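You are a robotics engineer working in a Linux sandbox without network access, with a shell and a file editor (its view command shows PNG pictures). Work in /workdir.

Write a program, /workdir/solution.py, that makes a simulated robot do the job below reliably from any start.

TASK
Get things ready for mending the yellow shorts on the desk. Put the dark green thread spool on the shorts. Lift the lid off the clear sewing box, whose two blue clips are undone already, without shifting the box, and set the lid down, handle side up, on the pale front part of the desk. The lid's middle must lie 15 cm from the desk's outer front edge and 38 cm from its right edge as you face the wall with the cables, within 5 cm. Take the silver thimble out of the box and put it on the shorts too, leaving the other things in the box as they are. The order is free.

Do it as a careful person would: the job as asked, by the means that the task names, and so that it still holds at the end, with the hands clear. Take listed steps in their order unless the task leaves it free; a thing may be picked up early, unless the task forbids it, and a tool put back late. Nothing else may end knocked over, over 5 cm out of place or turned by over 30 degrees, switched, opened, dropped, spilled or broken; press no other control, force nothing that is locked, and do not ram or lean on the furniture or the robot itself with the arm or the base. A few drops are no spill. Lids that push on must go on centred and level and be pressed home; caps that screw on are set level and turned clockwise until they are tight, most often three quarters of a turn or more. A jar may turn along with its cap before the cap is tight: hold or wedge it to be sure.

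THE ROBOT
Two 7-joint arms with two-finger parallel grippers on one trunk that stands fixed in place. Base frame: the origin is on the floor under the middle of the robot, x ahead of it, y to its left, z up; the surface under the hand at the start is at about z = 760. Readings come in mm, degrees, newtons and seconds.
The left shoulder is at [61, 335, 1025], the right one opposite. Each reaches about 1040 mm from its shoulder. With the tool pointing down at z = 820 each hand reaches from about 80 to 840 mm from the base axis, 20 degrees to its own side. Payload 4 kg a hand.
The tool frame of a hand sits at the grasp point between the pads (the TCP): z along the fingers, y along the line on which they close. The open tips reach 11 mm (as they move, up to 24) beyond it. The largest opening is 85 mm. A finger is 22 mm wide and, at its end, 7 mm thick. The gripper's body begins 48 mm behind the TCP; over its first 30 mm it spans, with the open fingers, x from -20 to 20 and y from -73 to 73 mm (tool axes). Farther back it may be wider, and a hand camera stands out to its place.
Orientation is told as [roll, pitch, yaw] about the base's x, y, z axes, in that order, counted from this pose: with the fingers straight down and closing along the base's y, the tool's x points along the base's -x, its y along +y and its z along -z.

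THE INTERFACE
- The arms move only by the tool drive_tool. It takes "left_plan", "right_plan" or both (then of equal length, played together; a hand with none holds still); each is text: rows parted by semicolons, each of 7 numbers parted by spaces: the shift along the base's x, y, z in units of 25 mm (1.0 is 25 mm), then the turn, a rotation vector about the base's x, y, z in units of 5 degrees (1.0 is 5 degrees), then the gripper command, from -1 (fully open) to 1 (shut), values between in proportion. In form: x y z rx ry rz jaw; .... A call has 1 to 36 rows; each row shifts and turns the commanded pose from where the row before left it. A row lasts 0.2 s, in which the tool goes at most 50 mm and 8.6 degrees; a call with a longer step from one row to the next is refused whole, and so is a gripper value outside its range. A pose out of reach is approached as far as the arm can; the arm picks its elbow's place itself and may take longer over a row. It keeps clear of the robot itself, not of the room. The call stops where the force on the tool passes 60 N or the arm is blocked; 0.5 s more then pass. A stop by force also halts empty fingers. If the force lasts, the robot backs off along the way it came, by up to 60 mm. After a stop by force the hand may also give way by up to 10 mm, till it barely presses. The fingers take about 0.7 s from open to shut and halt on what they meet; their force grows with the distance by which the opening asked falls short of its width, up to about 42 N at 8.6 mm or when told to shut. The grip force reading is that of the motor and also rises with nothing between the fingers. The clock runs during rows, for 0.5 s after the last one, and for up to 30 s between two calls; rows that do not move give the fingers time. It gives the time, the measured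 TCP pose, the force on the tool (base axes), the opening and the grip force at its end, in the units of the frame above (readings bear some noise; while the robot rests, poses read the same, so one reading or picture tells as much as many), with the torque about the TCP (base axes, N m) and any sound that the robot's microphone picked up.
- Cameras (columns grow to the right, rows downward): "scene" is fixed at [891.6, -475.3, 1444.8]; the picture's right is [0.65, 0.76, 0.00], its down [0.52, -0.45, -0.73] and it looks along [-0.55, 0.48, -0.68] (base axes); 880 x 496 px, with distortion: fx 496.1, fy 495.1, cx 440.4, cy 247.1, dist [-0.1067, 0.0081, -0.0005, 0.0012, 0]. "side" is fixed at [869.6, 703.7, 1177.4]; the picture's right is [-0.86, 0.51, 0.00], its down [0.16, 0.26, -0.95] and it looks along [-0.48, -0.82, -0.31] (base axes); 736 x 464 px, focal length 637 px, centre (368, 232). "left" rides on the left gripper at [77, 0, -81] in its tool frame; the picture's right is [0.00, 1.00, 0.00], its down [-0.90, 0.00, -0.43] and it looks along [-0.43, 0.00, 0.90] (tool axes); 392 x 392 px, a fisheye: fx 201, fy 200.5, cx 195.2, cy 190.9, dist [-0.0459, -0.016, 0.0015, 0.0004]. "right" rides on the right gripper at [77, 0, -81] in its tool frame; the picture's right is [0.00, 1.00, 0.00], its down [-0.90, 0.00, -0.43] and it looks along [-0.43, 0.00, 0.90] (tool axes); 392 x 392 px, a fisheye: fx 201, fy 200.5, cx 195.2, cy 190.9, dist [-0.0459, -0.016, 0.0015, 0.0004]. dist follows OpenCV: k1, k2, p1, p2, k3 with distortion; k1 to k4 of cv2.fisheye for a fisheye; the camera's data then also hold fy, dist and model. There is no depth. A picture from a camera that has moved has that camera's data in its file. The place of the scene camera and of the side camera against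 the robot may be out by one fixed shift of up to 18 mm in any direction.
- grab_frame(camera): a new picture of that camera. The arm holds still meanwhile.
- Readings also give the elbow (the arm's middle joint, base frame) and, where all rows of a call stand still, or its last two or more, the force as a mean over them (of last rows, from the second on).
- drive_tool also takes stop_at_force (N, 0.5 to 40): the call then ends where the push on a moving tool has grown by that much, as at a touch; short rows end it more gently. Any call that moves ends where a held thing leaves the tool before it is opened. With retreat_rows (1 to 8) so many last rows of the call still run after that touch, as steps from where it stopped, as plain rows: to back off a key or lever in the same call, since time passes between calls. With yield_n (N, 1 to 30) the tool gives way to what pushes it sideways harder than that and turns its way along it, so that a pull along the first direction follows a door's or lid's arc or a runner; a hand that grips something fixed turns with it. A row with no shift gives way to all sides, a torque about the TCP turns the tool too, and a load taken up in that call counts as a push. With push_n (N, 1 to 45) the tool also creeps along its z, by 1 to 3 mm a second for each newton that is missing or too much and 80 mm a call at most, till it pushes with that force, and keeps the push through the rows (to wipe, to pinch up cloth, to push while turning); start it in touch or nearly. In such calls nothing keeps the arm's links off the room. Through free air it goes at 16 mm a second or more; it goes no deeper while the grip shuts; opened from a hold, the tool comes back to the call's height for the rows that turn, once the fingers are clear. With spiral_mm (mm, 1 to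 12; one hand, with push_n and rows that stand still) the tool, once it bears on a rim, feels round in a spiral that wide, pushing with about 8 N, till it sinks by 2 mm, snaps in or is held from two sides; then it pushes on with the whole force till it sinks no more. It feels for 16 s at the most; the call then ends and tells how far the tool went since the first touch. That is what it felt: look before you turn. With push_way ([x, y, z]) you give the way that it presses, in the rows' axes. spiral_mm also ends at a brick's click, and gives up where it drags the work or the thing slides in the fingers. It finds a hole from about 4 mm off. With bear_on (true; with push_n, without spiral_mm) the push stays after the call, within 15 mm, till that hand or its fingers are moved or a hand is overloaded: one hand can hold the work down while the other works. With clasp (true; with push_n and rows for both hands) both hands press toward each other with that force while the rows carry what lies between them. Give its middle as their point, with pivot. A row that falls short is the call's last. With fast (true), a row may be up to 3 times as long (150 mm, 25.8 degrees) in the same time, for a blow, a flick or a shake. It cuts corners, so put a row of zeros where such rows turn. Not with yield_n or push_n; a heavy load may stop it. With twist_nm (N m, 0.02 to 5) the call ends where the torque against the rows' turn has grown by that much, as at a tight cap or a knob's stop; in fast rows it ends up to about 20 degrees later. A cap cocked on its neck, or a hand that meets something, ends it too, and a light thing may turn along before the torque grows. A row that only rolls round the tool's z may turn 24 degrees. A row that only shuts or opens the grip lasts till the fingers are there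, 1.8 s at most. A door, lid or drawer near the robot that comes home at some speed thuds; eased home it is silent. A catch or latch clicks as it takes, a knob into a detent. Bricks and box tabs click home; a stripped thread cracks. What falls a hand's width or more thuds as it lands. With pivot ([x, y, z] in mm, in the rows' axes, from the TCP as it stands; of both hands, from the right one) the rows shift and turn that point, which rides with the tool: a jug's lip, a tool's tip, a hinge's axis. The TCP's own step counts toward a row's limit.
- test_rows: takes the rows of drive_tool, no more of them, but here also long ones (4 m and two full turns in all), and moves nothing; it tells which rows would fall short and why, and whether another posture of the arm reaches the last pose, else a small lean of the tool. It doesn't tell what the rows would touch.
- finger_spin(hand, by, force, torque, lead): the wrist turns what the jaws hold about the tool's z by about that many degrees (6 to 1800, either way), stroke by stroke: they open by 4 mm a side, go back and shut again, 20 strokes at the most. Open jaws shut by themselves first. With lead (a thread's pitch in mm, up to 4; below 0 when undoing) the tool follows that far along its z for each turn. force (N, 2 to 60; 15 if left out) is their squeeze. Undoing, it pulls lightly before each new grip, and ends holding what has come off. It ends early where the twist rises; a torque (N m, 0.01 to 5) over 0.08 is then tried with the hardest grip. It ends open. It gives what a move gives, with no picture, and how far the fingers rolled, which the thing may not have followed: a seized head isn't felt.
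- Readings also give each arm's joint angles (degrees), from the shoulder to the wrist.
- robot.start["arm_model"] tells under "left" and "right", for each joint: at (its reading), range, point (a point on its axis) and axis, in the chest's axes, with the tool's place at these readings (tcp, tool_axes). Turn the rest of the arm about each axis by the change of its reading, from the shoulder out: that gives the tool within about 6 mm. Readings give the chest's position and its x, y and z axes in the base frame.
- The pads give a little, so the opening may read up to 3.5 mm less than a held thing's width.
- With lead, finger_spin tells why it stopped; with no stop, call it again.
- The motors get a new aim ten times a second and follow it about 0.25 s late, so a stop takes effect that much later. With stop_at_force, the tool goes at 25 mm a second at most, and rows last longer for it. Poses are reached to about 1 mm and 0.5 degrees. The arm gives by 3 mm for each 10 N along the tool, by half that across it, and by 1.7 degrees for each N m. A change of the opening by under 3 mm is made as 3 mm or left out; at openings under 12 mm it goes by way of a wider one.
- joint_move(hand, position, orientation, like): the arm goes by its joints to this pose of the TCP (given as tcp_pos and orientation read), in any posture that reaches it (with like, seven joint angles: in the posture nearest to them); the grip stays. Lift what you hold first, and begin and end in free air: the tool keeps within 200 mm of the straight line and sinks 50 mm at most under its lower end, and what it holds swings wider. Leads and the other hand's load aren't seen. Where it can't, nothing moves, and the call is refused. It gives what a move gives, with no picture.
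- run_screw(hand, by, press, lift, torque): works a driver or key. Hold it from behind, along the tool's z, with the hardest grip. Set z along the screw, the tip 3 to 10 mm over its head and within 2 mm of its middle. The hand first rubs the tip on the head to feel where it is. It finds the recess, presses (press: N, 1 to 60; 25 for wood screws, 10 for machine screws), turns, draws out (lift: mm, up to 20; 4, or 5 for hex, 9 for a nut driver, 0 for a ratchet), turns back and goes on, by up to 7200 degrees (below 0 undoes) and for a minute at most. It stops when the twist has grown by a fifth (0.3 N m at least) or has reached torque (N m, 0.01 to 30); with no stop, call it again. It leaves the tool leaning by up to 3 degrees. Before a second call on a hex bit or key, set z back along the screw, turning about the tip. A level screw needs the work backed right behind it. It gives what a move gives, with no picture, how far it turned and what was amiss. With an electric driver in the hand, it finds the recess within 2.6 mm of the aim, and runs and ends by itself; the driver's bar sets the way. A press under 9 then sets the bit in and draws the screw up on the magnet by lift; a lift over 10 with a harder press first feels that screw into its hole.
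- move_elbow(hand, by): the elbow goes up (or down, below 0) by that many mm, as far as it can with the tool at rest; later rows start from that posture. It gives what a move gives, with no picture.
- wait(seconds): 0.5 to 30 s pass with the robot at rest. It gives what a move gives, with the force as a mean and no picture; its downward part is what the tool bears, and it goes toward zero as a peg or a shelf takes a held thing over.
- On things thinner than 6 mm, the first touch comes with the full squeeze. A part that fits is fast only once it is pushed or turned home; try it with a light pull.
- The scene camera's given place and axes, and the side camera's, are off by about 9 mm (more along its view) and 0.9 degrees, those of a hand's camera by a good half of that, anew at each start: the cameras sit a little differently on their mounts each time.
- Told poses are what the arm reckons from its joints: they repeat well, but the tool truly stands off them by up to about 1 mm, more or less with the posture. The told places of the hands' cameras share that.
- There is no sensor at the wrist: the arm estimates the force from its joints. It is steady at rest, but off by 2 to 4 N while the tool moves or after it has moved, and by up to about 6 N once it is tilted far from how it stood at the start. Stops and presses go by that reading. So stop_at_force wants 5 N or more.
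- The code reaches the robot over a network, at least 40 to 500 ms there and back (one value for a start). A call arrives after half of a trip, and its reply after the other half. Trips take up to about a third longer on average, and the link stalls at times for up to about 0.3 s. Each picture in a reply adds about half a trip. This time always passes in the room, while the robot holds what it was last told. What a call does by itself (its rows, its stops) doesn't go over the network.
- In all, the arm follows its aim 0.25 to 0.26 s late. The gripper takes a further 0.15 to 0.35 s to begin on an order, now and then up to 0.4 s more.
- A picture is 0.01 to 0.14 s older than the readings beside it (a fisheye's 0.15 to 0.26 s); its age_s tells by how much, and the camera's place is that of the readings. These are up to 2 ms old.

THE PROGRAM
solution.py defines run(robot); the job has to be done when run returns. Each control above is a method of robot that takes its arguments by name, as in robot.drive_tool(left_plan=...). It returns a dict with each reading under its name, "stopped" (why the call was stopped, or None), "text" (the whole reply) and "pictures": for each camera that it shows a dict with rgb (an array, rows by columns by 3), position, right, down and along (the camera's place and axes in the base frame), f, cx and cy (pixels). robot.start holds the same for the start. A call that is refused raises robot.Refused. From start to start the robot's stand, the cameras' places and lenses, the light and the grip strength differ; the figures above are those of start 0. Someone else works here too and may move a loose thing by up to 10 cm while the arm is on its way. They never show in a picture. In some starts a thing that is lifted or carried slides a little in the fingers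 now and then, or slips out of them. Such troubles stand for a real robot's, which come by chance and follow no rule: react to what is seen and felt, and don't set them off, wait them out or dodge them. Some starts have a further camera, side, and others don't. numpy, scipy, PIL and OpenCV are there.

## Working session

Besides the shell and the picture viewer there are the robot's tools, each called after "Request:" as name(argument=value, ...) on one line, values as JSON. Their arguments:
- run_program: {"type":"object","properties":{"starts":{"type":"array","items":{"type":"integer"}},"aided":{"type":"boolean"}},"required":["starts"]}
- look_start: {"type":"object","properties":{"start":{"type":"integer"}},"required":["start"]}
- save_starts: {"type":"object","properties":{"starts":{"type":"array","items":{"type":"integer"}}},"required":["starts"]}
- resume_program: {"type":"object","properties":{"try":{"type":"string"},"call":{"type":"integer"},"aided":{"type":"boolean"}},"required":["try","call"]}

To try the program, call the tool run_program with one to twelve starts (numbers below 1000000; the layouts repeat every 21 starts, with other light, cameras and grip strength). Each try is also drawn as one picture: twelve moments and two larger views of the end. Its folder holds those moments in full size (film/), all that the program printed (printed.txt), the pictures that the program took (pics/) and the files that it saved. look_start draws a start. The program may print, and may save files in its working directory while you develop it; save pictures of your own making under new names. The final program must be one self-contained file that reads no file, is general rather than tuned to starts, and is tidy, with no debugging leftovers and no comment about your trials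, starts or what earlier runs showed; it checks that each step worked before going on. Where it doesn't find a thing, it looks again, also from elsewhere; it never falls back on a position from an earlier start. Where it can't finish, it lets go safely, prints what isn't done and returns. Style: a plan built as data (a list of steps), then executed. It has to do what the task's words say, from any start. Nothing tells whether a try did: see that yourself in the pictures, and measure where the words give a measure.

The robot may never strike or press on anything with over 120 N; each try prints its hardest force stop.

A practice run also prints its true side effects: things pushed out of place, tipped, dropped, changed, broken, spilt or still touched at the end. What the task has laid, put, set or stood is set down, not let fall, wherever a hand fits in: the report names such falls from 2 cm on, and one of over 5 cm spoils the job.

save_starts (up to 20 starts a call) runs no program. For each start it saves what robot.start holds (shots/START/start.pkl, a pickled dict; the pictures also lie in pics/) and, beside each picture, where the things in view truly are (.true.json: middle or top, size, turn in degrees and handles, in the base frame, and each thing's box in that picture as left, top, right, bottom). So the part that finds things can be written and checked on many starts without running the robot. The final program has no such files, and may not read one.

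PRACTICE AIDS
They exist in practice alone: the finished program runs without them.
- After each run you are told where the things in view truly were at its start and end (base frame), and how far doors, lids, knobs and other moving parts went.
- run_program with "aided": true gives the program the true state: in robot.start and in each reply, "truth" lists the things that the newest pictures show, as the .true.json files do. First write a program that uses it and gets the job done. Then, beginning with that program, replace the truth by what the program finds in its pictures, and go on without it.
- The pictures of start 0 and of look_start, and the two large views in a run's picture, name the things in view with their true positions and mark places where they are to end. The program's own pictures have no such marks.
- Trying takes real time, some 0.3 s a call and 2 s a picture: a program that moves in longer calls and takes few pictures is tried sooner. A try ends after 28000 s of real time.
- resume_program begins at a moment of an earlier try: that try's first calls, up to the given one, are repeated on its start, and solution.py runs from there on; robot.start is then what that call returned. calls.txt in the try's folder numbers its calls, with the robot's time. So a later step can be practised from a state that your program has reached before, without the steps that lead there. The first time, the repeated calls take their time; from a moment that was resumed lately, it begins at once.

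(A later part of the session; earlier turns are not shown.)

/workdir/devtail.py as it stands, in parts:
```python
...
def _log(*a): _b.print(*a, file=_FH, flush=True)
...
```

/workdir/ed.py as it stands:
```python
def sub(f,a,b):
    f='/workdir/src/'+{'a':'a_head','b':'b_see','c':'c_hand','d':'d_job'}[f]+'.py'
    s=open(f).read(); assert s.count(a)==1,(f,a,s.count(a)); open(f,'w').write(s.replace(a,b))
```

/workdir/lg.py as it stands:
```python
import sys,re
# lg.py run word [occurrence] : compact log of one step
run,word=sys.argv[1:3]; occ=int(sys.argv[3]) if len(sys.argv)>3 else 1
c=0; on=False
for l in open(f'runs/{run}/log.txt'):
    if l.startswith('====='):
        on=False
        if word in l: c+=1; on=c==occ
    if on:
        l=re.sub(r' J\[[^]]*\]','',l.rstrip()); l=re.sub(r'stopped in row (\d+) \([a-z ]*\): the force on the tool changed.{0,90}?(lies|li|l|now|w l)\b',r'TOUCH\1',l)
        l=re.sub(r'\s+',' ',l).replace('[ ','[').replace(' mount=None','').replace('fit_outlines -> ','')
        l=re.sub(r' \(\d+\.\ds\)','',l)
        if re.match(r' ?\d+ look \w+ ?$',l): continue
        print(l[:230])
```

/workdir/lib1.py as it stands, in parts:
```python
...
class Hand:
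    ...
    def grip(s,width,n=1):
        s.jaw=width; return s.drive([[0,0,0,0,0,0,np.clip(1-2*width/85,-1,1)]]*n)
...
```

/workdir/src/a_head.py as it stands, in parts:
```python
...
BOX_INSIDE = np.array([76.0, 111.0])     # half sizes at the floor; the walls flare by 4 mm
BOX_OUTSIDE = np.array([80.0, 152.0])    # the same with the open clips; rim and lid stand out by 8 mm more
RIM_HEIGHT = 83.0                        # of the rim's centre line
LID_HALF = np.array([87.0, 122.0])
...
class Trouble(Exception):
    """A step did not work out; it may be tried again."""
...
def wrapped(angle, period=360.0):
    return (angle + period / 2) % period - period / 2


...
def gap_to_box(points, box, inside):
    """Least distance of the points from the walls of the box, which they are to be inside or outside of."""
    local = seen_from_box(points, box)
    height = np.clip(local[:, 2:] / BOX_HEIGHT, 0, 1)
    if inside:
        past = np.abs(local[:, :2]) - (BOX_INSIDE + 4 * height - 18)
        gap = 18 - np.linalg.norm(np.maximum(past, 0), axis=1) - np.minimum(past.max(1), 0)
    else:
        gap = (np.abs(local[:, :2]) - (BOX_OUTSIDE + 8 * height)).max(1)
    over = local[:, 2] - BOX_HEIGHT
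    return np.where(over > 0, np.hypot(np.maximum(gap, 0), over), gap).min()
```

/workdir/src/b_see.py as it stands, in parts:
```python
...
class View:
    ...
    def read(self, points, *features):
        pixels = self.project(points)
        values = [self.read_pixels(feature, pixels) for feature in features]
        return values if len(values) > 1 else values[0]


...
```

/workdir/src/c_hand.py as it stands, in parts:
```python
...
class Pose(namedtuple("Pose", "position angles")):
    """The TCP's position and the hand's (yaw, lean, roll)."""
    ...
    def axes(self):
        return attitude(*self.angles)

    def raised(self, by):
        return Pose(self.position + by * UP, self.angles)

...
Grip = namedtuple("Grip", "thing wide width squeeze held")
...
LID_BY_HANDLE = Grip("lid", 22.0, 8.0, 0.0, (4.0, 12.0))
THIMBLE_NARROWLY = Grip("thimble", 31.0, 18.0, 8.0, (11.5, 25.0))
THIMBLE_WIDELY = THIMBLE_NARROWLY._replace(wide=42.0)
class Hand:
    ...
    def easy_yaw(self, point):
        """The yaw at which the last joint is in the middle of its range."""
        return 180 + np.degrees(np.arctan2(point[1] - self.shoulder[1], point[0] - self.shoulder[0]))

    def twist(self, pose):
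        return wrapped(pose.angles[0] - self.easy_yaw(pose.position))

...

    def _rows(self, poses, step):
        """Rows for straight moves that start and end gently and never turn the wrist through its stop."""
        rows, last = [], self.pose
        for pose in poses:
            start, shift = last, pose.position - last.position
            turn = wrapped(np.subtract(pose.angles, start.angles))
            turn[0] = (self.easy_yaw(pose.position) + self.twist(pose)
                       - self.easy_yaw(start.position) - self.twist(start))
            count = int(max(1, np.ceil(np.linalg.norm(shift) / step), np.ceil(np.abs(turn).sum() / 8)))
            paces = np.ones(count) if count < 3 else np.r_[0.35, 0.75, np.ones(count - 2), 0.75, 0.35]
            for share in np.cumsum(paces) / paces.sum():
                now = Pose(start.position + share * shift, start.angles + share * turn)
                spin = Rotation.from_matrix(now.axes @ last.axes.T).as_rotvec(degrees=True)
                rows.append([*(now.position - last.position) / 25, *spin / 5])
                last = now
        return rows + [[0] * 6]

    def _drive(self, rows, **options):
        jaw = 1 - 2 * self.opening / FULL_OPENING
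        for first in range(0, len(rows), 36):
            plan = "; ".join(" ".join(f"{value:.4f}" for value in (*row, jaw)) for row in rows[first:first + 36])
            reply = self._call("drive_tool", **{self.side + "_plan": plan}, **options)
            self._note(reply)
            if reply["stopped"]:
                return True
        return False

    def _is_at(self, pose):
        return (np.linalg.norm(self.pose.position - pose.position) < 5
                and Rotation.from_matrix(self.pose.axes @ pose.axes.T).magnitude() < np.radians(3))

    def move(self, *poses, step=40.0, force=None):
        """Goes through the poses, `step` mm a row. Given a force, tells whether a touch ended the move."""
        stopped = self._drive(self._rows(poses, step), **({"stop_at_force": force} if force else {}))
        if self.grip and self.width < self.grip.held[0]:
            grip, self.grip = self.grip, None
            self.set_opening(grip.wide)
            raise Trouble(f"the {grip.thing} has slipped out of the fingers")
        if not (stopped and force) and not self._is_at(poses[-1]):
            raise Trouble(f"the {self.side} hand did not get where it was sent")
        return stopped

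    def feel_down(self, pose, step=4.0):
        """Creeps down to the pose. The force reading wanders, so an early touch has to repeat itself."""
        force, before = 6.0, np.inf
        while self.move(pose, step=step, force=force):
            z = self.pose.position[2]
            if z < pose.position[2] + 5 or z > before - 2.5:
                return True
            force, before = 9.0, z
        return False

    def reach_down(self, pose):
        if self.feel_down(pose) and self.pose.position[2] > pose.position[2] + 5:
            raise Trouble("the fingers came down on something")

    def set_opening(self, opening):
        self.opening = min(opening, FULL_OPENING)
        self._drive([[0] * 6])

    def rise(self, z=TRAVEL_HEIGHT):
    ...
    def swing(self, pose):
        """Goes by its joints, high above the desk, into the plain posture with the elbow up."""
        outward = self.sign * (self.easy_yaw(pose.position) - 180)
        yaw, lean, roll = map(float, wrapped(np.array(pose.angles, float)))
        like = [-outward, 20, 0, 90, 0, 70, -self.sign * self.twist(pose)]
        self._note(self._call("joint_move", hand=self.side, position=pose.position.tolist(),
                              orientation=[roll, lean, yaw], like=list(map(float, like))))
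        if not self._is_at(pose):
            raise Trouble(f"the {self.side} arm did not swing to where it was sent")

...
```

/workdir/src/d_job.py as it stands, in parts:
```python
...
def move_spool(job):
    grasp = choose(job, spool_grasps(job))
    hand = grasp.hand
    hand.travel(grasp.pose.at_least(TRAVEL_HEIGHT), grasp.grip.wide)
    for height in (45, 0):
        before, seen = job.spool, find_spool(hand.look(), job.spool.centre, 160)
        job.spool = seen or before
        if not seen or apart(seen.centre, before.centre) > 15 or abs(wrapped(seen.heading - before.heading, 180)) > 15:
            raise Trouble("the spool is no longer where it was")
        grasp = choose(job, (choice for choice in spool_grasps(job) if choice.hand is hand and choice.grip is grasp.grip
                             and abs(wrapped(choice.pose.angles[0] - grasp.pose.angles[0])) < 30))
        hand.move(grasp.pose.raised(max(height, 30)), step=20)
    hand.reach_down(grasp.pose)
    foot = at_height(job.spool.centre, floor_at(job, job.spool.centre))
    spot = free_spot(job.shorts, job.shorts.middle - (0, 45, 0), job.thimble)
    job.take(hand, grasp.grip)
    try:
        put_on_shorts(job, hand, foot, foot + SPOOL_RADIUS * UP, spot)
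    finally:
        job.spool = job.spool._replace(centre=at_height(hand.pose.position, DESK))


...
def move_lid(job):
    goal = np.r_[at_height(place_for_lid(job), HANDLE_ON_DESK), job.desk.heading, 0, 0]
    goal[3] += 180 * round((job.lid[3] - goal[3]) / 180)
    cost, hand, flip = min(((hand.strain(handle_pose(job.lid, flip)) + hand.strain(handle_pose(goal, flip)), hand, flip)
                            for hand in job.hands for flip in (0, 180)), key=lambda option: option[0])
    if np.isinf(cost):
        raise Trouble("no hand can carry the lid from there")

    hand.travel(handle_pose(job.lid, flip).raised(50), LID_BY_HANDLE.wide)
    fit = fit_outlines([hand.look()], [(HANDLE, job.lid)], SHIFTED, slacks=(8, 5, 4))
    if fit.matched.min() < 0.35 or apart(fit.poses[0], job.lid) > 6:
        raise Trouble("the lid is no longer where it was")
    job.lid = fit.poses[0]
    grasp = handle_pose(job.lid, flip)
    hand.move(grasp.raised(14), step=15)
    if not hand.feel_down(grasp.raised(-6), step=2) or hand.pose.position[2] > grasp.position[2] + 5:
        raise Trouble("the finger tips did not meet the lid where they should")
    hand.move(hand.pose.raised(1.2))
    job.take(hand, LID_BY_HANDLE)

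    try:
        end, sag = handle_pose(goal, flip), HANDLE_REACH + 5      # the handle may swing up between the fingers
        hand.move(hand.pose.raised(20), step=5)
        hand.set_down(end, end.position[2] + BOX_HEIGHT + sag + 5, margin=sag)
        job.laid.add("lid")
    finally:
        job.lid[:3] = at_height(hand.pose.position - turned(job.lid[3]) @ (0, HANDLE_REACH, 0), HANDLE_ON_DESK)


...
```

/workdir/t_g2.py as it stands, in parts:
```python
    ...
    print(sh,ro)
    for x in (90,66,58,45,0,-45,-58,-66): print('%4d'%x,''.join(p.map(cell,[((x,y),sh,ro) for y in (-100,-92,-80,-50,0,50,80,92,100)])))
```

View /workdir/v/m.png

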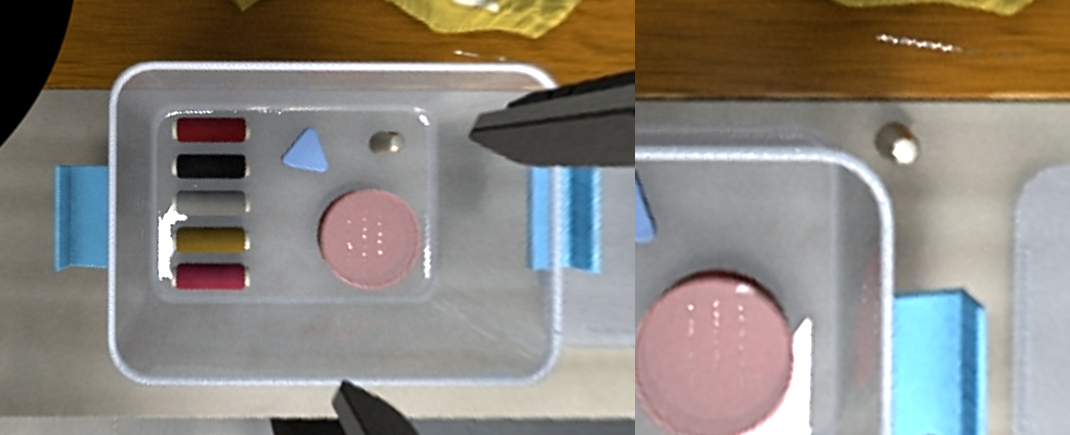

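```bash
cd /workdir; python3 - <<'EOF'
from ed import sub
sub('a','''BOX_OUTSIDE = np.array([80.0, 152.0])    # the same with the open clips; rim and lid stand out by 8 mm more
''','''BOX_OUTSIDE = np.array([80.0, 115.0])    # the same outside; rim and lid stand out by 8 mm more
BOX_CLIPS = np.array([35.0, 158.0])      # half sizes over both open clips
''')
sub('a','''        gap = (np.abs(local[:, :2]) - (BOX_OUTSIDE + 8 * height)).max(1)
''','''        gap = np.minimum(*((np.abs(local[:, :2]) - half).max(1) for half in (BOX_OUTSIDE + 8 * height, BOX_CLIPS)))
''')
sub('c','Grip("thimble", 31.0, 18.0, 8.0, (11.5, 25.0))','Grip("thimble", 31.0, 18.0, 8.0, (11.5, 29.0))')
sub('c','np.linalg.norm(self.pose.position - pose.position) < 5','np.linalg.norm(self.pose.position - pose.position) < 10')
s=open('src/c_hand.py').read()
i=s.index('    def move(self'); j=s.index('    def set_opening')
s=s[:i]+'''    def move(self, *poses, step=40.0, force=None):
        """Goes through the poses, `step` mm a row. Given a force, tells whether a touch ended the move."""
        stopped = self._drive(self._rows(poses, step), **({"stop_at_force": force} if force else {}))
        if self.grip and self.width < self.grip.held[0]:
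            grip, self.grip = self.grip, None
            self.set_opening(grip.wide)
            raise Trouble(f"the {grip.thing} has slipped out of the fingers")
        if not (stopped and force) and not self._is_at(poses[-1]):
            raise Trouble(f"the {self.side} hand did not get where it was sent")
        return stopped or self.pose.position[2] > poses[-1].position[2] + 3

    def feel_down(self, pose, step=4.0, expected=5.0):
        """Creeps down to the pose and tells whether it touched.

        The force reading wanders, so a touch higher above the pose than expected has to repeat itself.
        """
        force, before = 6.0, np.inf
        while self.move(pose, step=step, force=force):
            z = self.pose.position[2]
            if z < pose.position[2] + expected or z > before - 2.5:
                return True
            force, before = 9.0, z
        return False

    def reach_down(self, pose):
        if self.feel_down(pose) and self.pose.position[2] > pose.position[2] + 5:
            raise Trouble("the fingers came down on something")

'''+s[j:]
open('src/c_hand.py','w').write(s)
sub('d','hand.feel_down(grasp.raised(-6), step=2)','hand.feel_down(grasp.raised(-6), step=2, expected=8)')
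EOF
grep -n "move(" src/*.py | grep -v "def " | wc -l; grep -n "move(.*,.*Pose\|\*poses" src/*.py; for r in runs/01[1-4]*; do python3 lg.py $(basename $r) lid 1 | grep -E "drive!" | head -2 | grep -E " 8[67][0-9]\.?" | sed -E 's/.*\[ ?[0-9. -]* (8[67][0-9.]*) ?\].*F\[.* (-?[0-9.]+) ?\](.*)/\1 F\2\3/' | tr '\n' ';'; echo; done
```

```text
16
src/c_hand.py:107:    def move(self, *poses, step=40.0, force=None):
873.2 F0.2 TOUCH13 l;873.2 F1.2 TOUCH5 li;
873.1 F3.6 TOUCH12 l;873.1 F4.1 TOUCH6 li;
872.7 F0.6 TOUCH11 l;872.7 F853 now-0.0;
872.7 F2. TOUCH11 l;872.7 F1.1 TOUCH5 li;
872.8 F1.5 TOUCH13 l;872.8 F2.2 TOUCH6 li;
873.1 F0.2 TOUCH11 l;873.1 F853 now-0.0;
873.1 F3.2 TOUCH11 l;873. F1.9 TOUCH5 li;
873. F2.2 TOUCH11 l;873. F1.6 TOUCH6 li;
873.2 F0.8 TOUCH12 l;873.1 F1. TOUCH5 li;
873.6 F3.1 TOUCH11 l;873.6 F4.2 TOUCH5 li;
873.2 F1.1 TOUCH12 l;873.1 F1.5 TOUCH6 li;
873.4 F1.5 TOUCH11 l;873.4 F853 now-0.0;
873.1 F1.9 TOUCH12 l;873.1 F1.2 TOUCH4 li;
873.1 F-1.3 TOUCH12 l;873. F-0.5 TOUCH5 li;
873. F2.6 TOUCH12 l;873. F2.6 TOUCH5 li;
872.6 F1.5 TOUCH12 l;872.9 F853 now-0.0;
872.8 F1.3 TOUCH10 l;872.6 F853 now-0.0;
872.9 F2. TOUCH11 l;872.9 F853 now-0.0;
873. F1.8 TOUCH12 l;873. F1. TOUCH5 li;
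873.1 F1.1 TOUCH13 l;873.1 F0.3 TOUCH5 li;
872.6 F1.7 TOUCH12 l;872.5 F9.;
872.8 F-0.3 TOUCH12 l;872.8 F0. TOUCH5 li;
872.4 F2.3 TOUCH12 l;872.4 F2.4 TOUCH6 li;
872.9 F1.5 TOUCH10 l;872.7 F2.1 TOUCH4 li;
```

```bash
cd /workdir; grep -h ">>> While" runs/01[1-2]*/log.txt | sort | uniq -c; echo; grep ">>> While" runs/01[3-4]*/log.txt | sed 's/log.txt:>>> While seeing to it that//' | sort | uniq -c | cut -c1-200; grep -h REFUSED runs/01[1-4]*/log.txt | cut -c1-200 | head
```

```text
      1 runs/013_start26/ the green spool lies on the shorts: the spool has slipped out of the fingers.
      1 runs/013_start26/ the lid lies at its place on the desk: the lid has slipped out of the fingers.
      9 runs/013_start26/ the thimble is on the shorts: no hand can get there.
      1 runs/013_start26/ the thimble is on the shorts: the thimble has slipped out of the fingers.
      1 runs/013_start27/ the green spool lies on the shorts: the spool has slipped out of the fingers.
      1 runs/013_start27/ the lid lies at its place on the desk: the lid has slipped out of the fingers.
      1 runs/013_start27/ the thimble is on the shorts: the thimble has slipped out of the fingers.
      1 runs/013_start27/ the thimble is on the shorts: the thimble is no longer where it was.
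      1 runs/013_start28/ the green spool lies on the shorts: the spool has slipped out of the fingers.
      1 runs/013_start28/ the lid lies at its place on the desk: the lid has slipped out of the fingers.
      1 runs/013_start28/ the thimble is on the shorts: the thimble has slipped out of the fingers.
      1 runs/013_start29/ the green spool lies on the shorts: the spool has slipped out of the fingers.
      2 runs/013_start29/ the lid lies at its place on the desk: the lid has slipped out of the fingers.
      1 runs/013_start29/ the lid lies at its place on the desk: the right hand did not get where it was sent.
      9 runs/013_start29/ the thimble is on the shorts: no hand can get there.
      1 runs/013_start29/ the thimble is on the shorts: the thimble has slipped out of the fingers.
      1 runs/013_start30/ the green spool lies on the shorts: the spool has slipped out of the fingers.
      1 runs/013_start30/ the lid lies at its place on the desk: the lid has slipped out of the fingers.
      2 runs/013_start30/ the lid lies at its place on the desk: the right hand did not get where it was sent.
     11 runs/013_start30/ the thimble is on the shorts: the thimble cannot be found.
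      1 runs/013_start30/ the thimble is on the shorts: the thimble has slipped out of the fingers.
      1 runs/013_start31/ the green spool lies on the shorts: the spool has slipped out of the fingers.
      1 runs/013_start31/ the lid lies at its place on the desk: the lid has slipped out of the fingers.
      8 runs/013_start31/ the thimble is on the shorts: no hand can get there.
      1 runs/013_start31/ the thimble is on the shorts: the thimble cannot be found.
      1 runs/013_start31/ the thimble is on the shorts: the thimble has slipped out of the fingers.
      1 runs/014_start26/ the thimble is on the shorts: the thimble has slipped out of the fingers.
      1 runs/014_start29/ the thimble is on the shorts: the thimble has slipped out of the fingers.
      4 runs/014_start30/ the lid lies at its place on the desk: the left hand did not get where it was sent.
      9 runs/014_start30/ the thimble is on the shorts: no hand can get there.
      1 runs/014_start30/ the thimble is on the shorts: the thimble has slipped out of the fingers.
      1 runs/014_start31/ the thimble is on the shorts: the thimble has slipped out of the fingers.
      1 runs/014_start32/ the thimble is on the shorts: the thimble has slipped out of the fingers.
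      9 runs/014_start33/ the thimble is on the shorts: the fingers did not get hold of the thimble.
      1 runs/014_start33/ the thimble is on the shorts: the thimble has slipped out of the fingers.
```

```bash
cd /workdir; for s in 29 30; do grep -B4 "right hand did not" runs/013_start$s/log.txt | cut -c1-330; echo; done; grep -B8 "thimble is no longer" runs/013_start27/log.txt | cut -c1-200
```

```text
105 drive r t208 [496.3 -75.2 843.1] [-180    0    0] w8.1 g27 F[-0.5  0.5  0. ] J[ 27  39  -5  91   4  50 -34]   lid [497, -118, 819] y-1 t9; handle [497, -89, 822] now2.2
106 drive! r t212 [497.2 -75.  803.6] [180   0   0] w0.0 g17 F[-0.6 -0.6  0.1] J[ 27  43  -5  92   4  45 -34] stopped in row 18 (right hand): the force on the tool changed by as much as was asked; the commanded pose now   lid [497, -117, 770] y-1 t0; handle [498, -89, 776] now-0.0
>>> While seeing to it that the lid lies at its place on the desk: the lid has slipped out of the fingers.
107 drive r t213 [496.7 -75.4 810.6] [180   0   0] w0.0 g22 F[ 0.8 -0.5 -2.6] J[ 27  42  -5  92   4  46 -34] stopped in row 2 (right hand): the held thing left the tool; the commanded pose is now the measured one  
>>> While seeing to it that the lid lies at its place on the desk: the right hand did not get where it was sent.

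      fit_outlines -> Fit([[512.4, 54.4, 857.9, -0.4, 0.5, 6.4]] mount=None matched=[[59]])  (0.0s)
 99 drive r t209 [513.   93.  897.6] [179   0  -6] w21.6 g0 F[-1.1 -0.4  0.9] J[ 33  47 -16  64   8  65 -47]   
100 drive! r t212 [513.1  93.2 882.5] [179  -1  -6] w22.0 g0 F[-0.6 -0.5  2. ] J[ 33  48 -16  65   8  64 -47] stopped in row 12 (right hand): the force on the tool changed by as much as was asked; the commanded pose now   
101 drive! r t214 [513.3  93.4 882.5] [180  -1  -7] w22.0 g1 F[-2.4 -0.5  9.2] J[ 33  48 -16  65   8  64 -46]   lid [514, 55, 855] y0 t1; handle [514, 83, 861] now-0.0
>>> While seeing to it that the lid lies at its place on the desk: the right hand did not get where it was sent.
102 drive r t215 [513.3  92.8 898.6] [180  -1  -7] w21.6 g0 F[ 0.1  0.3 -0.1] J[ 33  48 -16  64   7  66 -46]   lid [514, 55, 855] y0 t0
>>> While seeing to it that the lid lies at its place on the desk: the right hand did not get where it was sent.

      find_thimble -> (0.6128064429811789, ([479.4, 139.2]))  (0.0s)
      choose -> Choice(left [465.4 140.6 794.9] [184.9  35.    6. ] 42.0)  (0.5s)
      free_spot -> ([653.2, 139.3, 765.5])  (0.0s)
142 drive r t303 [ 429.2 -469.9 1080. ] [160   0   0] w85.3 g0 F[ 2.4  0.6 -0.6] J[-11  12  13  87  -2  82   4]   
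143 joint r t305 [ 430.1 -470.  1079.9] [160   0   0] w85.3 g0 F[2.5 0.7 0.1] J[-20  12   1  87   0  82   1]   
144 drive l t309 [464.5 140.4 904.5] [-175   35    6] w41.6 g0 F[ 0.5  1.2 -1. ] J[  76   22   50  134   68   -1 -104]   
145 drive l t311 [466.5 141.2 835. ] [-175   35    6] w41.6 g0 F[0.2 1.  0.4] J[ 80  43  63 138  52 -26 -95]   
146 look left   
>>> While seeing to it that the thimble is on the shorts: the thimble is no longer where it was.
```

```bash
cd /workdir; python3 - <<'EOF'
from ed import sub
s=open('src/c_hand.py').read()
i=s.index('    def _rows('); j=s.index('    def _drive(')
s=s[:i]+'''    def _rows(self, pose, step):
        """Rows for a straight move that starts and ends gently and never turns the wrist through its stop."""
        start = self.pose
        shift, turn = pose.position - start.position, wrapped(np.subtract(pose.angles, start.angles))
        turn[0] = self.easy_yaw(pose.position) + self.twist(pose) - self.easy_yaw(start.position) - self.twist(start)
        count = int(max(1, np.ceil(np.linalg.norm(shift) / step), np.ceil(np.abs(turn).sum() / 8)))
        paces = np.ones(count) if count < 3 else np.r_[0.35, 0.75, np.ones(count - 2), 0.75, 0.35]
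        way = [Pose(start.position + share * shift, start.angles + share * turn)
               for share in np.r_[0, np.cumsum(paces) / paces.sum(), 1]]
        return [[*(b.position - a.position) / 25, *Rotation.from_matrix(b.axes @ a.axes.T).as_rotvec(degrees=True) / 5]
                for a, b in zip(way, way[1:])]

'''+s[j:]
open('src/c_hand.py','w').write(s)
sub('c','''    def move(self, *poses, step=40.0, force=None):
        """Goes through the poses, `step` mm a row. Given a force, tells whether a touch ended the move."""
        stopped = self._drive(self._rows(poses, step),''','''    def move(self, pose, step=40.0, force=None):
        """Goes to the pose, `step` mm a row. Given a force, tells whether a touch held the hand up on the way."""
        stopped = self._drive(self._rows(pose, step),''')
sub('c','not self._is_at(poses[-1]):','not self._is_at(pose):')
sub('c','> poses[-1].position[2] + 3','> pose.position[2] + 3')
sub('d','for height in (45, 0):','for height in (45, 30):')
sub('d','grasp.pose.raised(max(height, 30))','grasp.pose.raised(height)')
EOF
cat > stale.py <<'EOF'


# ======== development: stale beliefs, as if someone had moved the thing (not part of the final program) ========
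_RNG = np.random.default_rng(5)
_SEEN = {}
def _shift(job, size):
    a = np.random.default_rng(int(job.left.pose.position.sum() * 1000 + job.right.pose.position.sum() * 77) % 100000).uniform(0, 6.283)
    return size * np.array([np.cos(a), np.sin(a), 0])
def _stale(name, change):
    f = globals()[name]
    def g(job):
        r = f(job); _SEEN[name] = _SEEN.get(name, 0) + 1
        if _SEEN[name] == 1: _log('FAULT: stale', name, change(job))
        return r
    globals()[name] = g
def _sp(job): d = _shift(job, 90); job.spool = job.spool._replace(centre=job.spool.centre + d); return d
def _ld(job): d = _shift(job, 90); job.lid[:3] += d; job.box[:3] += d; return d
def _th(job): d = np.array([-40., 25, 0]) + _shift(job, 15); job.thimble = job.thimble + d; job.clutter = None; return d
_stale('see_spool', _sp); _stale('see_lid', _ld); _stale('see_thimble', _th)
EOF
cat > faults.py <<'EOF'
_SEED = 1
_THINGS = {'thimble': (130, 260)}
EOF
./build.sh devtail.py stale.py faulttail.py faults.py; python3 -m pyflakes src/a_head.py 2>&1 | head -3
```

```text
1242 solution.py
python3.13: No module named pyflakes
```

Request:
run_program(starts=[30,33,34,35,36,37], aided=true)

```text
start 30: the program ran to its end; ended at 449 s after 201 calls; force stops 0; side effects: none; picture: runs/015_start30/film.png
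truly, at the start (base frame, mm): thread spool middle [903.0, -118.0, 772.0], turned -16.0 degrees; pair of shorts middle [767.0, 54.0, 766.0], its own corners [[689.0, 187.0, 761.0], [675.0, 191.0, 761.0], [705.0, -171.0, 762.0], [655.0, -48.0, 762.0]], 56% lying open; sewing box lid middle [520.0, 150.0, 847.0], turned 0.0 degrees; desk top top [798.0, 74.0, 760.0], turned -90.0 degrees; thimble middle [568.0, 80.0, 775.0], turned 0.0 degrees; sewing box handle middle [520.0, 178.0, 853.0], turned to -0.0 degrees (shut 0.0, open 180.0); sewing box front latch middle [520.0, 293.0, 823.0], turned to 100.0 degrees (shut 0.0, open 100.0); sewing box middle [520.0, 150.0, 802.0], turned 0.0 degrees; sewing box rear latch middle [520.0, 7.0, 823.0], turned to 100.0 degrees (shut 0.0, open 100.0); thread spool middle [466.0, 216.0, 773.0], turned 0.0 degrees; thread spool middle [494.0, 216.0, 773.0], turned 0.0 degrees; needle case lid middle [495.0, 95.0, 778.0], turned 0.0 degrees; thread spool middle [522.0, 216.0, 773.0], turned 0.0 degrees; needle case middle [495.0, 95.0, 770.0], turned 0.0 degrees; thread spool middle [550.0, 216.0, 773.0], turned 0.0 degrees; marking chalk middle [559.0, 144.0, 767.0], turned 20.0 degrees
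truly, at the end (base frame, mm): thread spool middle [738.0, 13.0, 775.0], turned -4.0 degrees; pair of shorts middle [767.0, 54.0, 765.0], its own corners [[689.0, 187.0, 761.0], [675.0, 191.0, 761.0], [705.0, -171.0, 762.0], [655.0, -48.0, 762.0]], 56% lying open; sewing box lid middle [496.0, -171.0, 770.0], turned -1.0 degrees; desk top top [798.0, 74.0, 760.0], turned -90.0 degrees; thimble middle [763.0, 92.0, 773.0], turned -176.0 degrees; sewing box front latch middle [520.0, 293.0, 823.0], turned to 100.0 degrees (shut 0.0, open 100.0); thread spool middle [466.0, 216.0, 773.0], turned 0.0 degrees; thread spool middle [494.0, 216.0, 773.0], turned 0.0 degrees; thread spool middle [522.0, 216.0, 773.0], turned 0.0 degrees; thread spool middle [550.0, 216.0, 773.0], turned 0.0 degrees; wrist strap middle [676.0, -330.0, 762.0]; thread spool middle [578.0, 216.0, 773.0], turned 0.0 degrees; sewing box middle [520.0, 150.0, 802.0], turned 0.0 degrees; charging cable plug middle [725.0, -348.0, 763.0], turned -54.0 degrees
truly, parts that move: sewing box handle turns from 0 (shut) to 180 (open) degrees: -0 at the start, -0 to 0.3 on the way, -0 at the end; sewing box front latch turns from 0 (shut) to 100 (open) degrees: 100 at the start, 100 to 100 on the way, 100 at the end; sewing box rear latch turns from 0 (shut) to 100 (open) degrees: 100 at the start, 100 to 100 on the way, 100 at the end; adapter switch slides from 0 (shut) to 2 (open) mm: -0 at the start, -0 to -0 on the way, -0 at the end; wipes pack lid turns from 0 (shut) to 150 (open) degrees: -0 at the start, -0 to -0 on the way, -0 at the end
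While seeing to it that the green spool lies on the shorts: the spool is no longer where it was.
While seeing to it that the lid lies at its place on the desk: the lid is no longer where it was.
While seeing to it that the thimble is on the shorts: the fingers came down on something.
While seeing to it that the thimble is on the shorts: the thimble has slipped out of the fingers.
Done: the hands are clear.
Done: the hands' cameras are calibrated.
Done: the desk's edges are measured.
Done: the green spool lies on the shorts.
Done: the lid lies at its place on the desk.
Done: the thimble is on the shorts.

start 33: the program ran to its end; ended at 371 s after 184 calls; force stops 0; side effects: none; picture: runs/015_start33/film.png
truly, at the start (base frame, mm): thread spool middle [753.0, -68.0, 772.0], turned -16.0 degrees; pair of shorts middle [617.0, 104.0, 766.0], its own corners [[539.0, 237.0, 761.0], [525.0, 241.0, 761.0], [555.0, -121.0, 762.0], [505.0, 2.0, 762.0]], 56% lying open; sewing box lid middle [370.0, 200.0, 847.0], turned 0.0 degrees; desk top top [648.0, 124.0, 760.0], turned -90.0 degrees; thimble middle [418.0, 130.0, 775.0], turned 0.0 degrees; sewing box handle middle [370.0, 228.0, 853.0], turned to -0.0 degrees (shut 0.0, open 180.0); sewing box front latch middle [370.0, 343.0, 823.0], turned to 100.0 degrees (shut 0.0, open 100.0); thread spool middle [428.0, 266.0, 773.0], turned 0.0 degrees; thread spool middle [400.0, 266.0, 773.0], turned 0.0 degrees; sewing box middle [370.0, 200.0, 802.0], turned 0.0 degrees; thread spool middle [372.0, 266.0, 773.0], turned 0.0 degrees; marking chalk middle [409.0, 194.0, 767.0], turned 20.0 degrees; thread spool middle [344.0, 266.0, 773.0], turned 0.0 degrees; thread spool middle [316.0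, 266.0, 773.0], turned 0.0 degrees; sewing box rear latch middle [370.0, 57.0, 823.0], turned to 100.0 degrees (shut 0.0, open 100.0); needle case lid middle [345.0, 145.0, 778.0], turned 0.0 degrees
truly, at the end (base frame, mm): thread spool middle [606.0, 54.0, 776.0], turned 161.0 degrees; pair of shorts middle [618.0, 104.0, 765.0], its own corners [[539.0, 237.0, 761.0], [525.0, 241.0, 761.0], [555.0, -121.0, 762.0], [505.0, 2.0, 762.0]], 56% lying open; sewing box lid middle [343.0, -118.0, 770.0], turned -1.0 degrees; desk top top [648.0, 124.0, 760.0], turned -90.0 degrees; thimble middle [611.0, 153.0, 776.0], turned 171.0 degrees; sewing box front latch middle [370.0, 343.0, 823.0], turned to 100.0 degrees (shut 0.0, open 100.0); thread spool middle [428.0, 266.0, 773.0], turned 0.0 degrees; thread spool middle [400.0, 266.0, 773.0], turned 0.0 degrees; power bank middle [611.0, -365.0, 772.0], turned -101.0 degrees; thread spool middle [372.0, 266.0, 773.0], turned 0.0 degrees; thread spool middle [344.0, 266.0, 773.0], turned 0.0 degrees; wrist strap middle [526.0, -280.0, 762.0]; thread spool middle [316.0, 266.0, 773.0], turned 0.0 degrees; charging cable plug middle [575.0, -298.0, 763.0], turned -54.0 degrees; sewing box middle [370.0, 200.0, 802.0], turned 0.0 degrees; handwritten list middle [645.0, 627.0, 760.0], its own corners [[517.0, 641.0, 760.0], [588.0, 512.0, 760.0], [772.0, 612.0, 760.0], [701.0, 742.0, 760.0]], 100% lying open
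truly, parts that move: sewing box handle turns from 0 (shut) to 180 (open) degrees: -0 at the start, -0 to 0.7 on the way, -0 at the end; sewing box front latch turns from 0 (shut) to 100 (open) degrees: 100 at the start, 100 to 100 on the way, 100 at the end; sewing box rear latch turns from 0 (shut) to 100 (open) degrees: 100 at the start, 100 to 100 on the way, 100 at the end; adapter switch slides from 0 (shut) to 2 (open) mm: -0 at the start, -0 to -0 on the way, -0 at the end
While seeing to it that the green spool lies on the shorts: the spool is no longer where it was.
While seeing to it that the lid lies at its place on the desk: the lid is no longer where it was.
While seeing to it that the thimble is on the shorts: the fingers came down on something.
While seeing to it that the thimble is on the shorts: the thimble has slipped out of the fingers.
Done: the hands are clear.
Done: the hands' cameras are calibrated.
Done: the desk's edges are measured.
Done: the green spool lies on the shorts.
Done: the lid lies at its place on the desk.
Done: the thimble is on the shorts.

start 34: the program ran to its end; ended at 583 s after 232 calls; force stops 0; side effects: none; picture: runs/015_start34/film.png
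truly, at the start (base frame, mm): thread spool middle [803.0, -118.0, 772.0], turned -16.0 degrees; pair of shorts middle [667.0, 54.0, 766.0], its own corners [[589.0, 187.0, 761.0], [575.0, 191.0, 761.0], [605.0, -171.0, 762.0], [555.0, -48.0, 762.0]], 56% lying open; sewing box lid middle [420.0, 150.0, 847.0], turned 0.0 degrees; desk top top [698.0, 74.0, 760.0], turned -90.0 degrees; thimble middle [468.0, 80.0, 775.0], turned 0.0 degrees; sewing box handle middle [420.0, 178.0, 853.0], turned to -0.0 degrees (shut 0.0, open 180.0); sewing box front latch middle [420.0, 293.0, 823.0], turned to 100.0 degrees (shut 0.0, open 100.0); wrist strap middle [576.0, -330.0, 762.0]; sewing box middle [420.0, 150.0, 802.0], turned 0.0 degrees; sewing thread middle [585.0, -168.0, 760.0]; thread spool middle [422.0, 216.0, 773.0], turned 0.0 degrees; thread spool middle [394.0, 216.0, 773.0], turned 0.0 degrees; thread spool middle [450.0, 216.0, 773.0], turned 0.0 degrees; thread spool middle [366.0, 216.0, 773.0], turned 0.0 degrees; thread spool middle [478.0, 216.0, 773.0], turned 0.0 degrees; sewing box rear latch middle [420.0, 7.0, 823.0], turned to 100.0 degrees (shut 0.0, open 100.0)
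truly, at the end (base frame, mm): thread spool middle [645.0, 16.0, 775.0], turned -10.0 degrees; pair of shorts middle [667.0, 54.0, 765.0], its own corners [[589.0, 187.0, 761.0], [575.0, 191.0, 761.0], [605.0, -171.0, 762.0], [555.0, -48.0, 762.0]], 56% lying open; sewing box lid middle [396.0, -166.0, 770.0], turned -1.0 degrees; desk top top [698.0, 74.0, 760.0], turned -90.0 degrees; thimble middle [664.0, 102.0, 776.0], turned -47.0 degrees; sewing box front latch middle [420.0, 293.0, 823.0], turned to 100.0 degrees (shut 0.0, open 100.0); wrist strap middle [576.0, -330.0, 762.0]; power bank middle [661.0, -415.0, 772.0], turned -101.0 degrees; charging cable plug middle [625.0, -348.0, 763.0], turned -54.0 degrees; thread spool middle [421.0, 216.0, 774.0], turned 0.0 degrees; thread spool middle [449.0, 216.0, 774.0], turned 0.0 degrees; thread spool middle [393.0, 216.0, 774.0], turned 0.0 degrees; thread spool middle [477.0, 215.0, 774.0], turned 0.0 degrees; thread spool middle [365.0, 216.0, 774.0], turned 0.0 degrees; handwritten list middle [695.0, 577.0, 760.0], its own corners [[567.0, 591.0, 760.0], [638.0, 462.0, 760.0], [822.0, 562.0, 760.0], [751.0, 692.0, 760.0]], 100% lying open; sewing box middle [419.0, 150.0, 802.0], turned 0.0 degrees
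truly, parts that move: sewing box handle turns from 0 (shut) to 180 (open) degrees: -0 at the start, -0 to 0.6 on the way, -0 at the end; sewing box front latch turns from 0 (shut) to 100 (open) degrees: 100 at the start, 100 to 100 on the way, 100 at the end; sewing box rear latch turns from 0 (shut) to 100 (open) degrees: 100 at the start, 100 to 100 on the way, 100 at the end; adapter switch slides from 0 (shut) to 2 (open) mm: -0 at the start, -0 to -0 on the way, -0 at the end
While seeing to it that the green spool lies on the shorts: the spool is no longer where it was.
While seeing to it that the lid lies at its place on the desk: the lid is no longer where it was.
While seeing to it that the thimble is on the shorts: the thimble is no longer where it was.
While seeing to it that the thimble is on the shorts: the thimble has slipped out of the fingers.
While seeing to it that the thimble is on the shorts: no hand can get there.
Done: the hands are clear.
Done: the hands' cameras are calibrated.
Done: the desk's edges are measured.
Done: the green spool lies on the shorts.
Done: the lid lies at its place on the desk.
Done: the thimble is on the shorts.

start 35: the program ran to its end; ended at 466 s after 229 calls; force stops 0; side effects: thimble was dropped, not set down; thimble was let fall 10 cm into its place; picture: runs/015_start35/film.png
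truly, at the start (base frame, mm): thread spool middle [903.0, -118.0, 772.0], turned -16.0 degrees; pair of shorts middle [767.0, 54.0, 766.0], its own corners [[689.0, 187.0, 761.0], [675.0, 191.0, 761.0], [705.0, -171.0, 762.0], [655.0, -48.0, 762.0]], 56% lying open; sewing box lid middle [520.0, 150.0, 847.0], turned 0.0 degrees; desk top top [798.0, 74.0, 760.0], turned -90.0 degrees; thimble middle [568.0, 80.0, 775.0], turned 0.0 degrees; sewing box handle middle [520.0, 178.0, 853.0], turned to -0.0 degrees (shut 0.0, open 180.0); sewing box front latch middle [520.0, 293.0, 823.0], turned to 100.0 degrees (shut 0.0, open 100.0); thread spool middle [466.0, 216.0, 773.0], turned 0.0 degrees; sewing box middle [520.0, 150.0, 802.0], turned 0.0 degrees; thread spool middle [494.0, 216.0, 773.0], turned 0.0 degrees; thread spool middle [522.0, 216.0, 773.0], turned 0.0 degrees; needle case lid middle [495.0, 95.0, 778.0], turned 0.0 degrees; sewing box rear latch middle [520.0, 7.0, 823.0], turned to 100.0 degrees (shut 0.0, open 100.0); thread spool middle [550.0, 216.0, 773.0], turned 0.0 degrees; needle case middle [495.0, 95.0, 770.0], turned 0.0 degrees; thread spool middle [578.0, 216.0, 773.0], turned 0.0 degrees
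truly, at the end (base frame, mm): thread spool middle [739.0, 10.0, 775.0], turned -4.0 degrees; pair of shorts middle [767.0, 54.0, 766.0], its own corners [[689.0, 187.0, 761.0], [675.0, 191.0, 761.0], [705.0, -171.0, 762.0], [655.0, -48.0, 762.0]], 56% lying open; sewing box lid middle [496.0, -167.0, 770.0], turned 0.0 degrees; desk top top [798.0, 74.0, 760.0], turned -90.0 degrees; thimble middle [588.0, 65.0, 775.0], turned 14.0 degrees; sewing box front latch middle [520.0, 293.0, 823.0], turned to 100.0 degrees (shut 0.0, open 100.0); thread spool middle [466.0, 216.0, 773.0], turned 0.0 degrees; thread spool middle [494.0, 216.0, 773.0], turned 0.0 degrees; thread spool middle [522.0, 216.0, 773.0], turned 0.0 degrees; power bank button middle [704.0, -442.0, 772.0], slid to -0.0 (shut 0.0, open 1.0); thread spool middle [550.0, 216.0, 773.0], turned 0.0 degrees; thread spool middle [578.0, 216.0, 773.0], turned 0.0 degrees; wrist strap middle [676.0, -330.0, 762.0]; sewing box middle [520.0, 150.0, 802.0], turned 0.0 degrees
truly, parts that move: sewing box handle turns from 0 (shut) to 180 (open) degrees: -0 at the start, -0 to 0.4 on the way, -0 at the end; sewing box front latch turns from 0 (shut) to 100 (open) degrees: 100 at the start, 100 to 100 on the way, 100 at the end; sewing box rear latch turns from 0 (shut) to 100 (open) degrees: 100 at the start, 100 to 100 on the way, 100 at the end; power bank button slides from 0 (shut) to 1 (open) mm: -0 at the start, -0 to -0 on the way, -0 at the end
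While seeing to it that the green spool lies on the shorts: the spool is no longer where it was.
While seeing to it that the lid lies at its place on the desk: the lid is no longer where it was.
While seeing to it that the thimble is on the shorts: the thimble is no longer where it was.
While seeing to it that the thimble is on the shorts: the thimble has slipped out of the fingers.
While seeing to it that the thimble is on the shorts: no hand can get there.
While seeing to it that the thimble is on the shorts: no hand can get there.
While seeing to it that the thimble is on the shorts: no hand can get there.
While seeing to it that the thimble is on the shorts: no hand can get there.
While seeing to it that the thimble is on the shorts: no hand can get there.
While seeing to it that the thimble is on the shorts: no hand can get there.
While seeing to it that the thimble is on the shorts: no hand can get there.
While seeing to it that the thimble is on the shorts: no hand can get there.
Done: the hands are clear.
Done: the hands' cameras are calibrated.
Done: the desk's edges are measured.
Done: the green spool lies on the shorts.
Done: the lid lies at its place on the desk.
NOT done: the thimble is on the shorts.

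start 36: the program ran to its end; ended at 352 s after 181 calls; force stops 0; side effects: none; picture: runs/015_start36/film.png
truly, at the start (base frame, mm): thread spool middle [853.0, -18.0, 772.0], turned -16.0 degrees; pair of shorts middle [717.0, 154.0, 766.0], its own corners [[639.0, 287.0, 761.0], [625.0, 291.0, 761.0], [655.0, -71.0, 762.0], [605.0, 52.0, 762.0]], 56% lying open; sewing box lid middle [470.0, 250.0, 847.0], turned 0.0 degrees; desk top top [748.0, 174.0, 760.0], turned -90.0 degrees; thimble middle [518.0, 180.0, 775.0], turned 0.0 degrees; sewing box handle middle [470.0, 278.0, 853.0], turned to -0.0 degrees (shut 0.0, open 180.0); sewing box front latch middle [470.0, 393.0, 823.0], turned to 100.0 degrees (shut 0.0, open 100.0); sewing box middle [470.0, 250.0, 802.0], turned 0.0 degrees; sewing box rear latch middle [470.0, 107.0, 823.0], turned to 100.0 degrees (shut 0.0, open 100.0); thread spool middle [472.0, 316.0, 773.0], turned 0.0 degrees; thread spool middle [444.0, 316.0, 773.0], turned 0.0 degrees; thread spool middle [500.0, 316.0, 773.0], turned 0.0 degrees; thread spool middle [416.0, 316.0, 773.0], turned 0.0 degrees; thread spool middle [528.0, 316.0, 773.0], turned 0.0 degrees; needle case lid middle [445.0, 195.0, 778.0], turned 0.0 degrees; marking chalk middle [509.0, 244.0, 767.0], turned 20.0 degrees
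truly, at the end (base frame, mm): thread spool middle [693.0, 109.0, 775.0], turned -19.0 degrees; pair of shorts middle [718.0, 154.0, 765.0], its own corners [[639.0, 287.0, 761.0], [625.0, 291.0, 761.0], [655.0, -71.0, 762.0], [605.0, 52.0, 762.0]], 56% lying open; sewing box lid middle [447.0, -74.0, 770.0], turned -1.0 degrees; desk top top [748.0, 174.0, 760.0], turned -90.0 degrees; thimble middle [697.0, 225.0, 777.0], turned -22.0 degrees; sewing box front latch middle [470.0, 393.0, 823.0], turned to 100.0 degrees (shut 0.0, open 100.0); thread spool middle [444.0, 316.0, 773.0], turned 0.0 degrees; thread spool middle [416.0, 316.0, 773.0], turned 0.0 degrees; thread spool middle [472.0, 316.0, 773.0], turned 0.0 degrees; thread spool middle [500.0, 316.0, 773.0], turned 0.0 degrees; thread spool middle [528.0, 316.0, 773.0], turned 0.0 degrees; sewing box middle [470.0, 250.0, 802.0], turned 0.0 degrees; marking chalk middle [509.0, 244.0, 767.0], turned 20.0 degrees; needle case lid middle [445.0, 195.0, 778.0], turned 0.0 degrees; needle case middle [445.0, 195.0, 770.0], turned 0.0 degrees; wrist strap middle [626.0, -230.0, 762.0]
truly, parts that move: sewing box handle turns from 0 (shut) to 180 (open) degrees: -0 at the start, -0 to 0.1 on the way, -0 at the end; sewing box front latch turns from 0 (shut) to 100 (open) degrees: 100 at the start, 100 to 100 on the way, 100 at the end; sewing box rear latch turns from 0 (shut) to 100 (open) degrees: 100 at the start, 100 to 100 on the way, 100 at the end; adapter switch slides from 0 (shut) to 2 (open) mm: -0 at the start, -0 to -0 on the way, -0 at the end; wipes pack lid turns from 0 (shut) to 150 (open) degrees: -0 at the start, -0 to -0 on the way, -0 at the end
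While seeing to it that the green spool lies on the shorts: the spool is no longer where it was.
While seeing to it that the lid lies at its place on the desk: the lid is no longer where it was.
While seeing to it that the thimble is on the shorts: the thimble is no longer where it was.
While seeing to it that the thimble is on the shorts: the thimble has slipped out of the fingers.
Done: the hands are clear.
Done: the hands' cameras are calibrated.
Done: the desk's edges are measured.
Done: the green spool lies on the shorts.
Done: the lid lies at its place on the desk.
Done: the thimble is on the shorts.

start 37: the program ran to its end; ended at 374 s after 185 calls; force stops 0; side effects: none; picture: runs/015_start37/film.png
truly, at the start (base frame, mm): thread spool middle [853.0, -118.0, 772.0], turned -16.0 degrees; pair of shorts middle [717.0, 54.0, 766.0], its own corners [[639.0, 187.0, 761.0], [625.0, 191.0, 761.0], [655.0, -171.0, 762.0], [605.0, -47.0, 762.0]], 56% lying open; sewing box lid middle [470.0, 150.0, 847.0], turned 0.0 degrees; desk top top [747.0, 74.0, 760.0], turned -90.0 degrees; thimble middle [518.0, 80.0, 775.0], turned 0.0 degrees; sewing box handle middle [470.0, 178.0, 853.0], turned to -0.0 degrees (shut 0.0, open 180.0); sewing box rear latch middle [470.0, 7.0, 823.0], turned to 100.0 degrees (shut 0.0, open 100.0); sewing box front latch middle [470.0, 293.0, 823.0], turned to 100.0 degrees (shut 0.0, open 100.0); sewing box middle [470.0, 150.0, 802.0], turned 0.0 degrees; thread spool middle [415.0, 216.0, 773.0], turned 0.0 degrees; thread spool middle [443.0, 216.0, 773.0], turned 0.0 degrees; thread spool middle [471.0, 216.0, 773.0], turned 0.0 degrees; needle case lid middle [445.0, 95.0, 778.0], turned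 0.0 degrees; thread spool middle [499.0, 216.0, 773.0], turned 0.0 degrees; needle case middle [445.0, 95.0, 770.0], turned 0.0 degrees; thread spool middle [527.0, 216.0, 773.0], turned 0.0 degrees
truly, at the end (base frame, mm): thread spool middle [695.0, -1.0, 775.0], turned -2.0 degrees; pair of shorts middle [717.0, 54.0, 766.0], its own corners [[639.0, 187.0, 761.0], [625.0, 191.0, 761.0], [655.0, -171.0, 762.0], [605.0, -47.0, 762.0]], 56% lying open; sewing box lid middle [449.0, -169.0, 770.0], turned -1.0 degrees; desk top top [747.0, 74.0, 760.0], turned -90.0 degrees; thimble middle [709.0, 82.0, 772.0], turned 15.0 degrees; sewing box front latch middle [470.0, 292.0, 823.0], turned to 100.0 degrees (shut 0.0, open 100.0); wrist strap middle [626.0, -330.0, 762.0]; thread spool middle [416.0, 216.0, 774.0], turned 0.0 degrees; thread spool middle [444.0, 215.0, 774.0], turned 0.0 degrees; thread spool middle [472.0, 215.0, 774.0], turned 0.0 degrees; thread spool middle [500.0, 215.0, 774.0], turned 0.0 degrees; thread spool middle [528.0, 215.0, 774.0], turned 0.0 degrees; charging cable plug middle [675.0, -348.0, 763.0], turned -54.0 degrees; power bank middle [711.0, -415.0, 772.0], turned -101.0 degrees; sewing box middle [470.0, 149.0, 802.0], turned 0.0 degrees; sewing box handle middle [450.0, -141.0, 776.0], turned to -0.0 degrees (shut 0.0, open 180.0)
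truly, parts that move: sewing box handle turns from 0 (shut) to 180 (open) degrees: -0 at the start, -0 to 0.3 on the way, -0 at the end; sewing box rear latch turns from 0 (shut) to 100 (open) degrees: 100 at the start, 100 to 100 on the way, 100 at the end; sewing box front latch turns from 0 (shut) to 100 (open) degrees: 100 at the start, 100 to 100 on the way, 100 at the end
While seeing to it that the green spool lies on the shorts: the spool is no longer where it was.
While seeing to it that the lid lies at its place on the desk: the lid is no longer where it was.
While seeing to it that the thimble is on the shorts: the fingers came down on something.
While seeing to it that the thimble is on the shorts: the thimble has slipped out of the fingers.
Done: the hands are clear.
Done: the hands' cameras are calibrated.
Done: the desk's edges are measured.
Done: the green spool lies on the shorts.
Done: the lid lies at its place on the desk.
Done: the thimble is on the shorts.
```

```bash
cd /workdir; sed -i 's/for sh,ro in .*/for sh,ro in (((0,-5,5),(0,-6,6,-20,20)),((0,-5,5),(0,-6,6,-15,15,-25,25))):/; s/for x in (90,66,58,45,0,-45,-58,-66)/for x in (67,58,45,-45,-58,-67)/; s/for y in (-100,-92,-80,-50,0,50,80,92,100)/for y in (-101,-92,-85,-70,0)/' t_g2.py; time python3 t_g2.py
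```

```text
(0, -5, 5) (0, -6, 6, -20, 20)
  67   .  2  3  7  8
  58   1  3  6  9  8
  45   7  9  8  9 10
 -45   6  8  8  9 11
 -58   1  6  5  9 10
 -67   .  .  2  5  5
(0, -5, 5) (0, -6, 6, -15, 15, -25, 25)
  67   .  3  6  9  8
  58   1  7  8  8  8
  45   9  9  9  9 10
 -45   9  9  9  8 11
 -58   3  8  6  8 10
 -67   .  .  3  5  3
real	1m13.321s
user	2m7.908s
sys	0m0.160s
```

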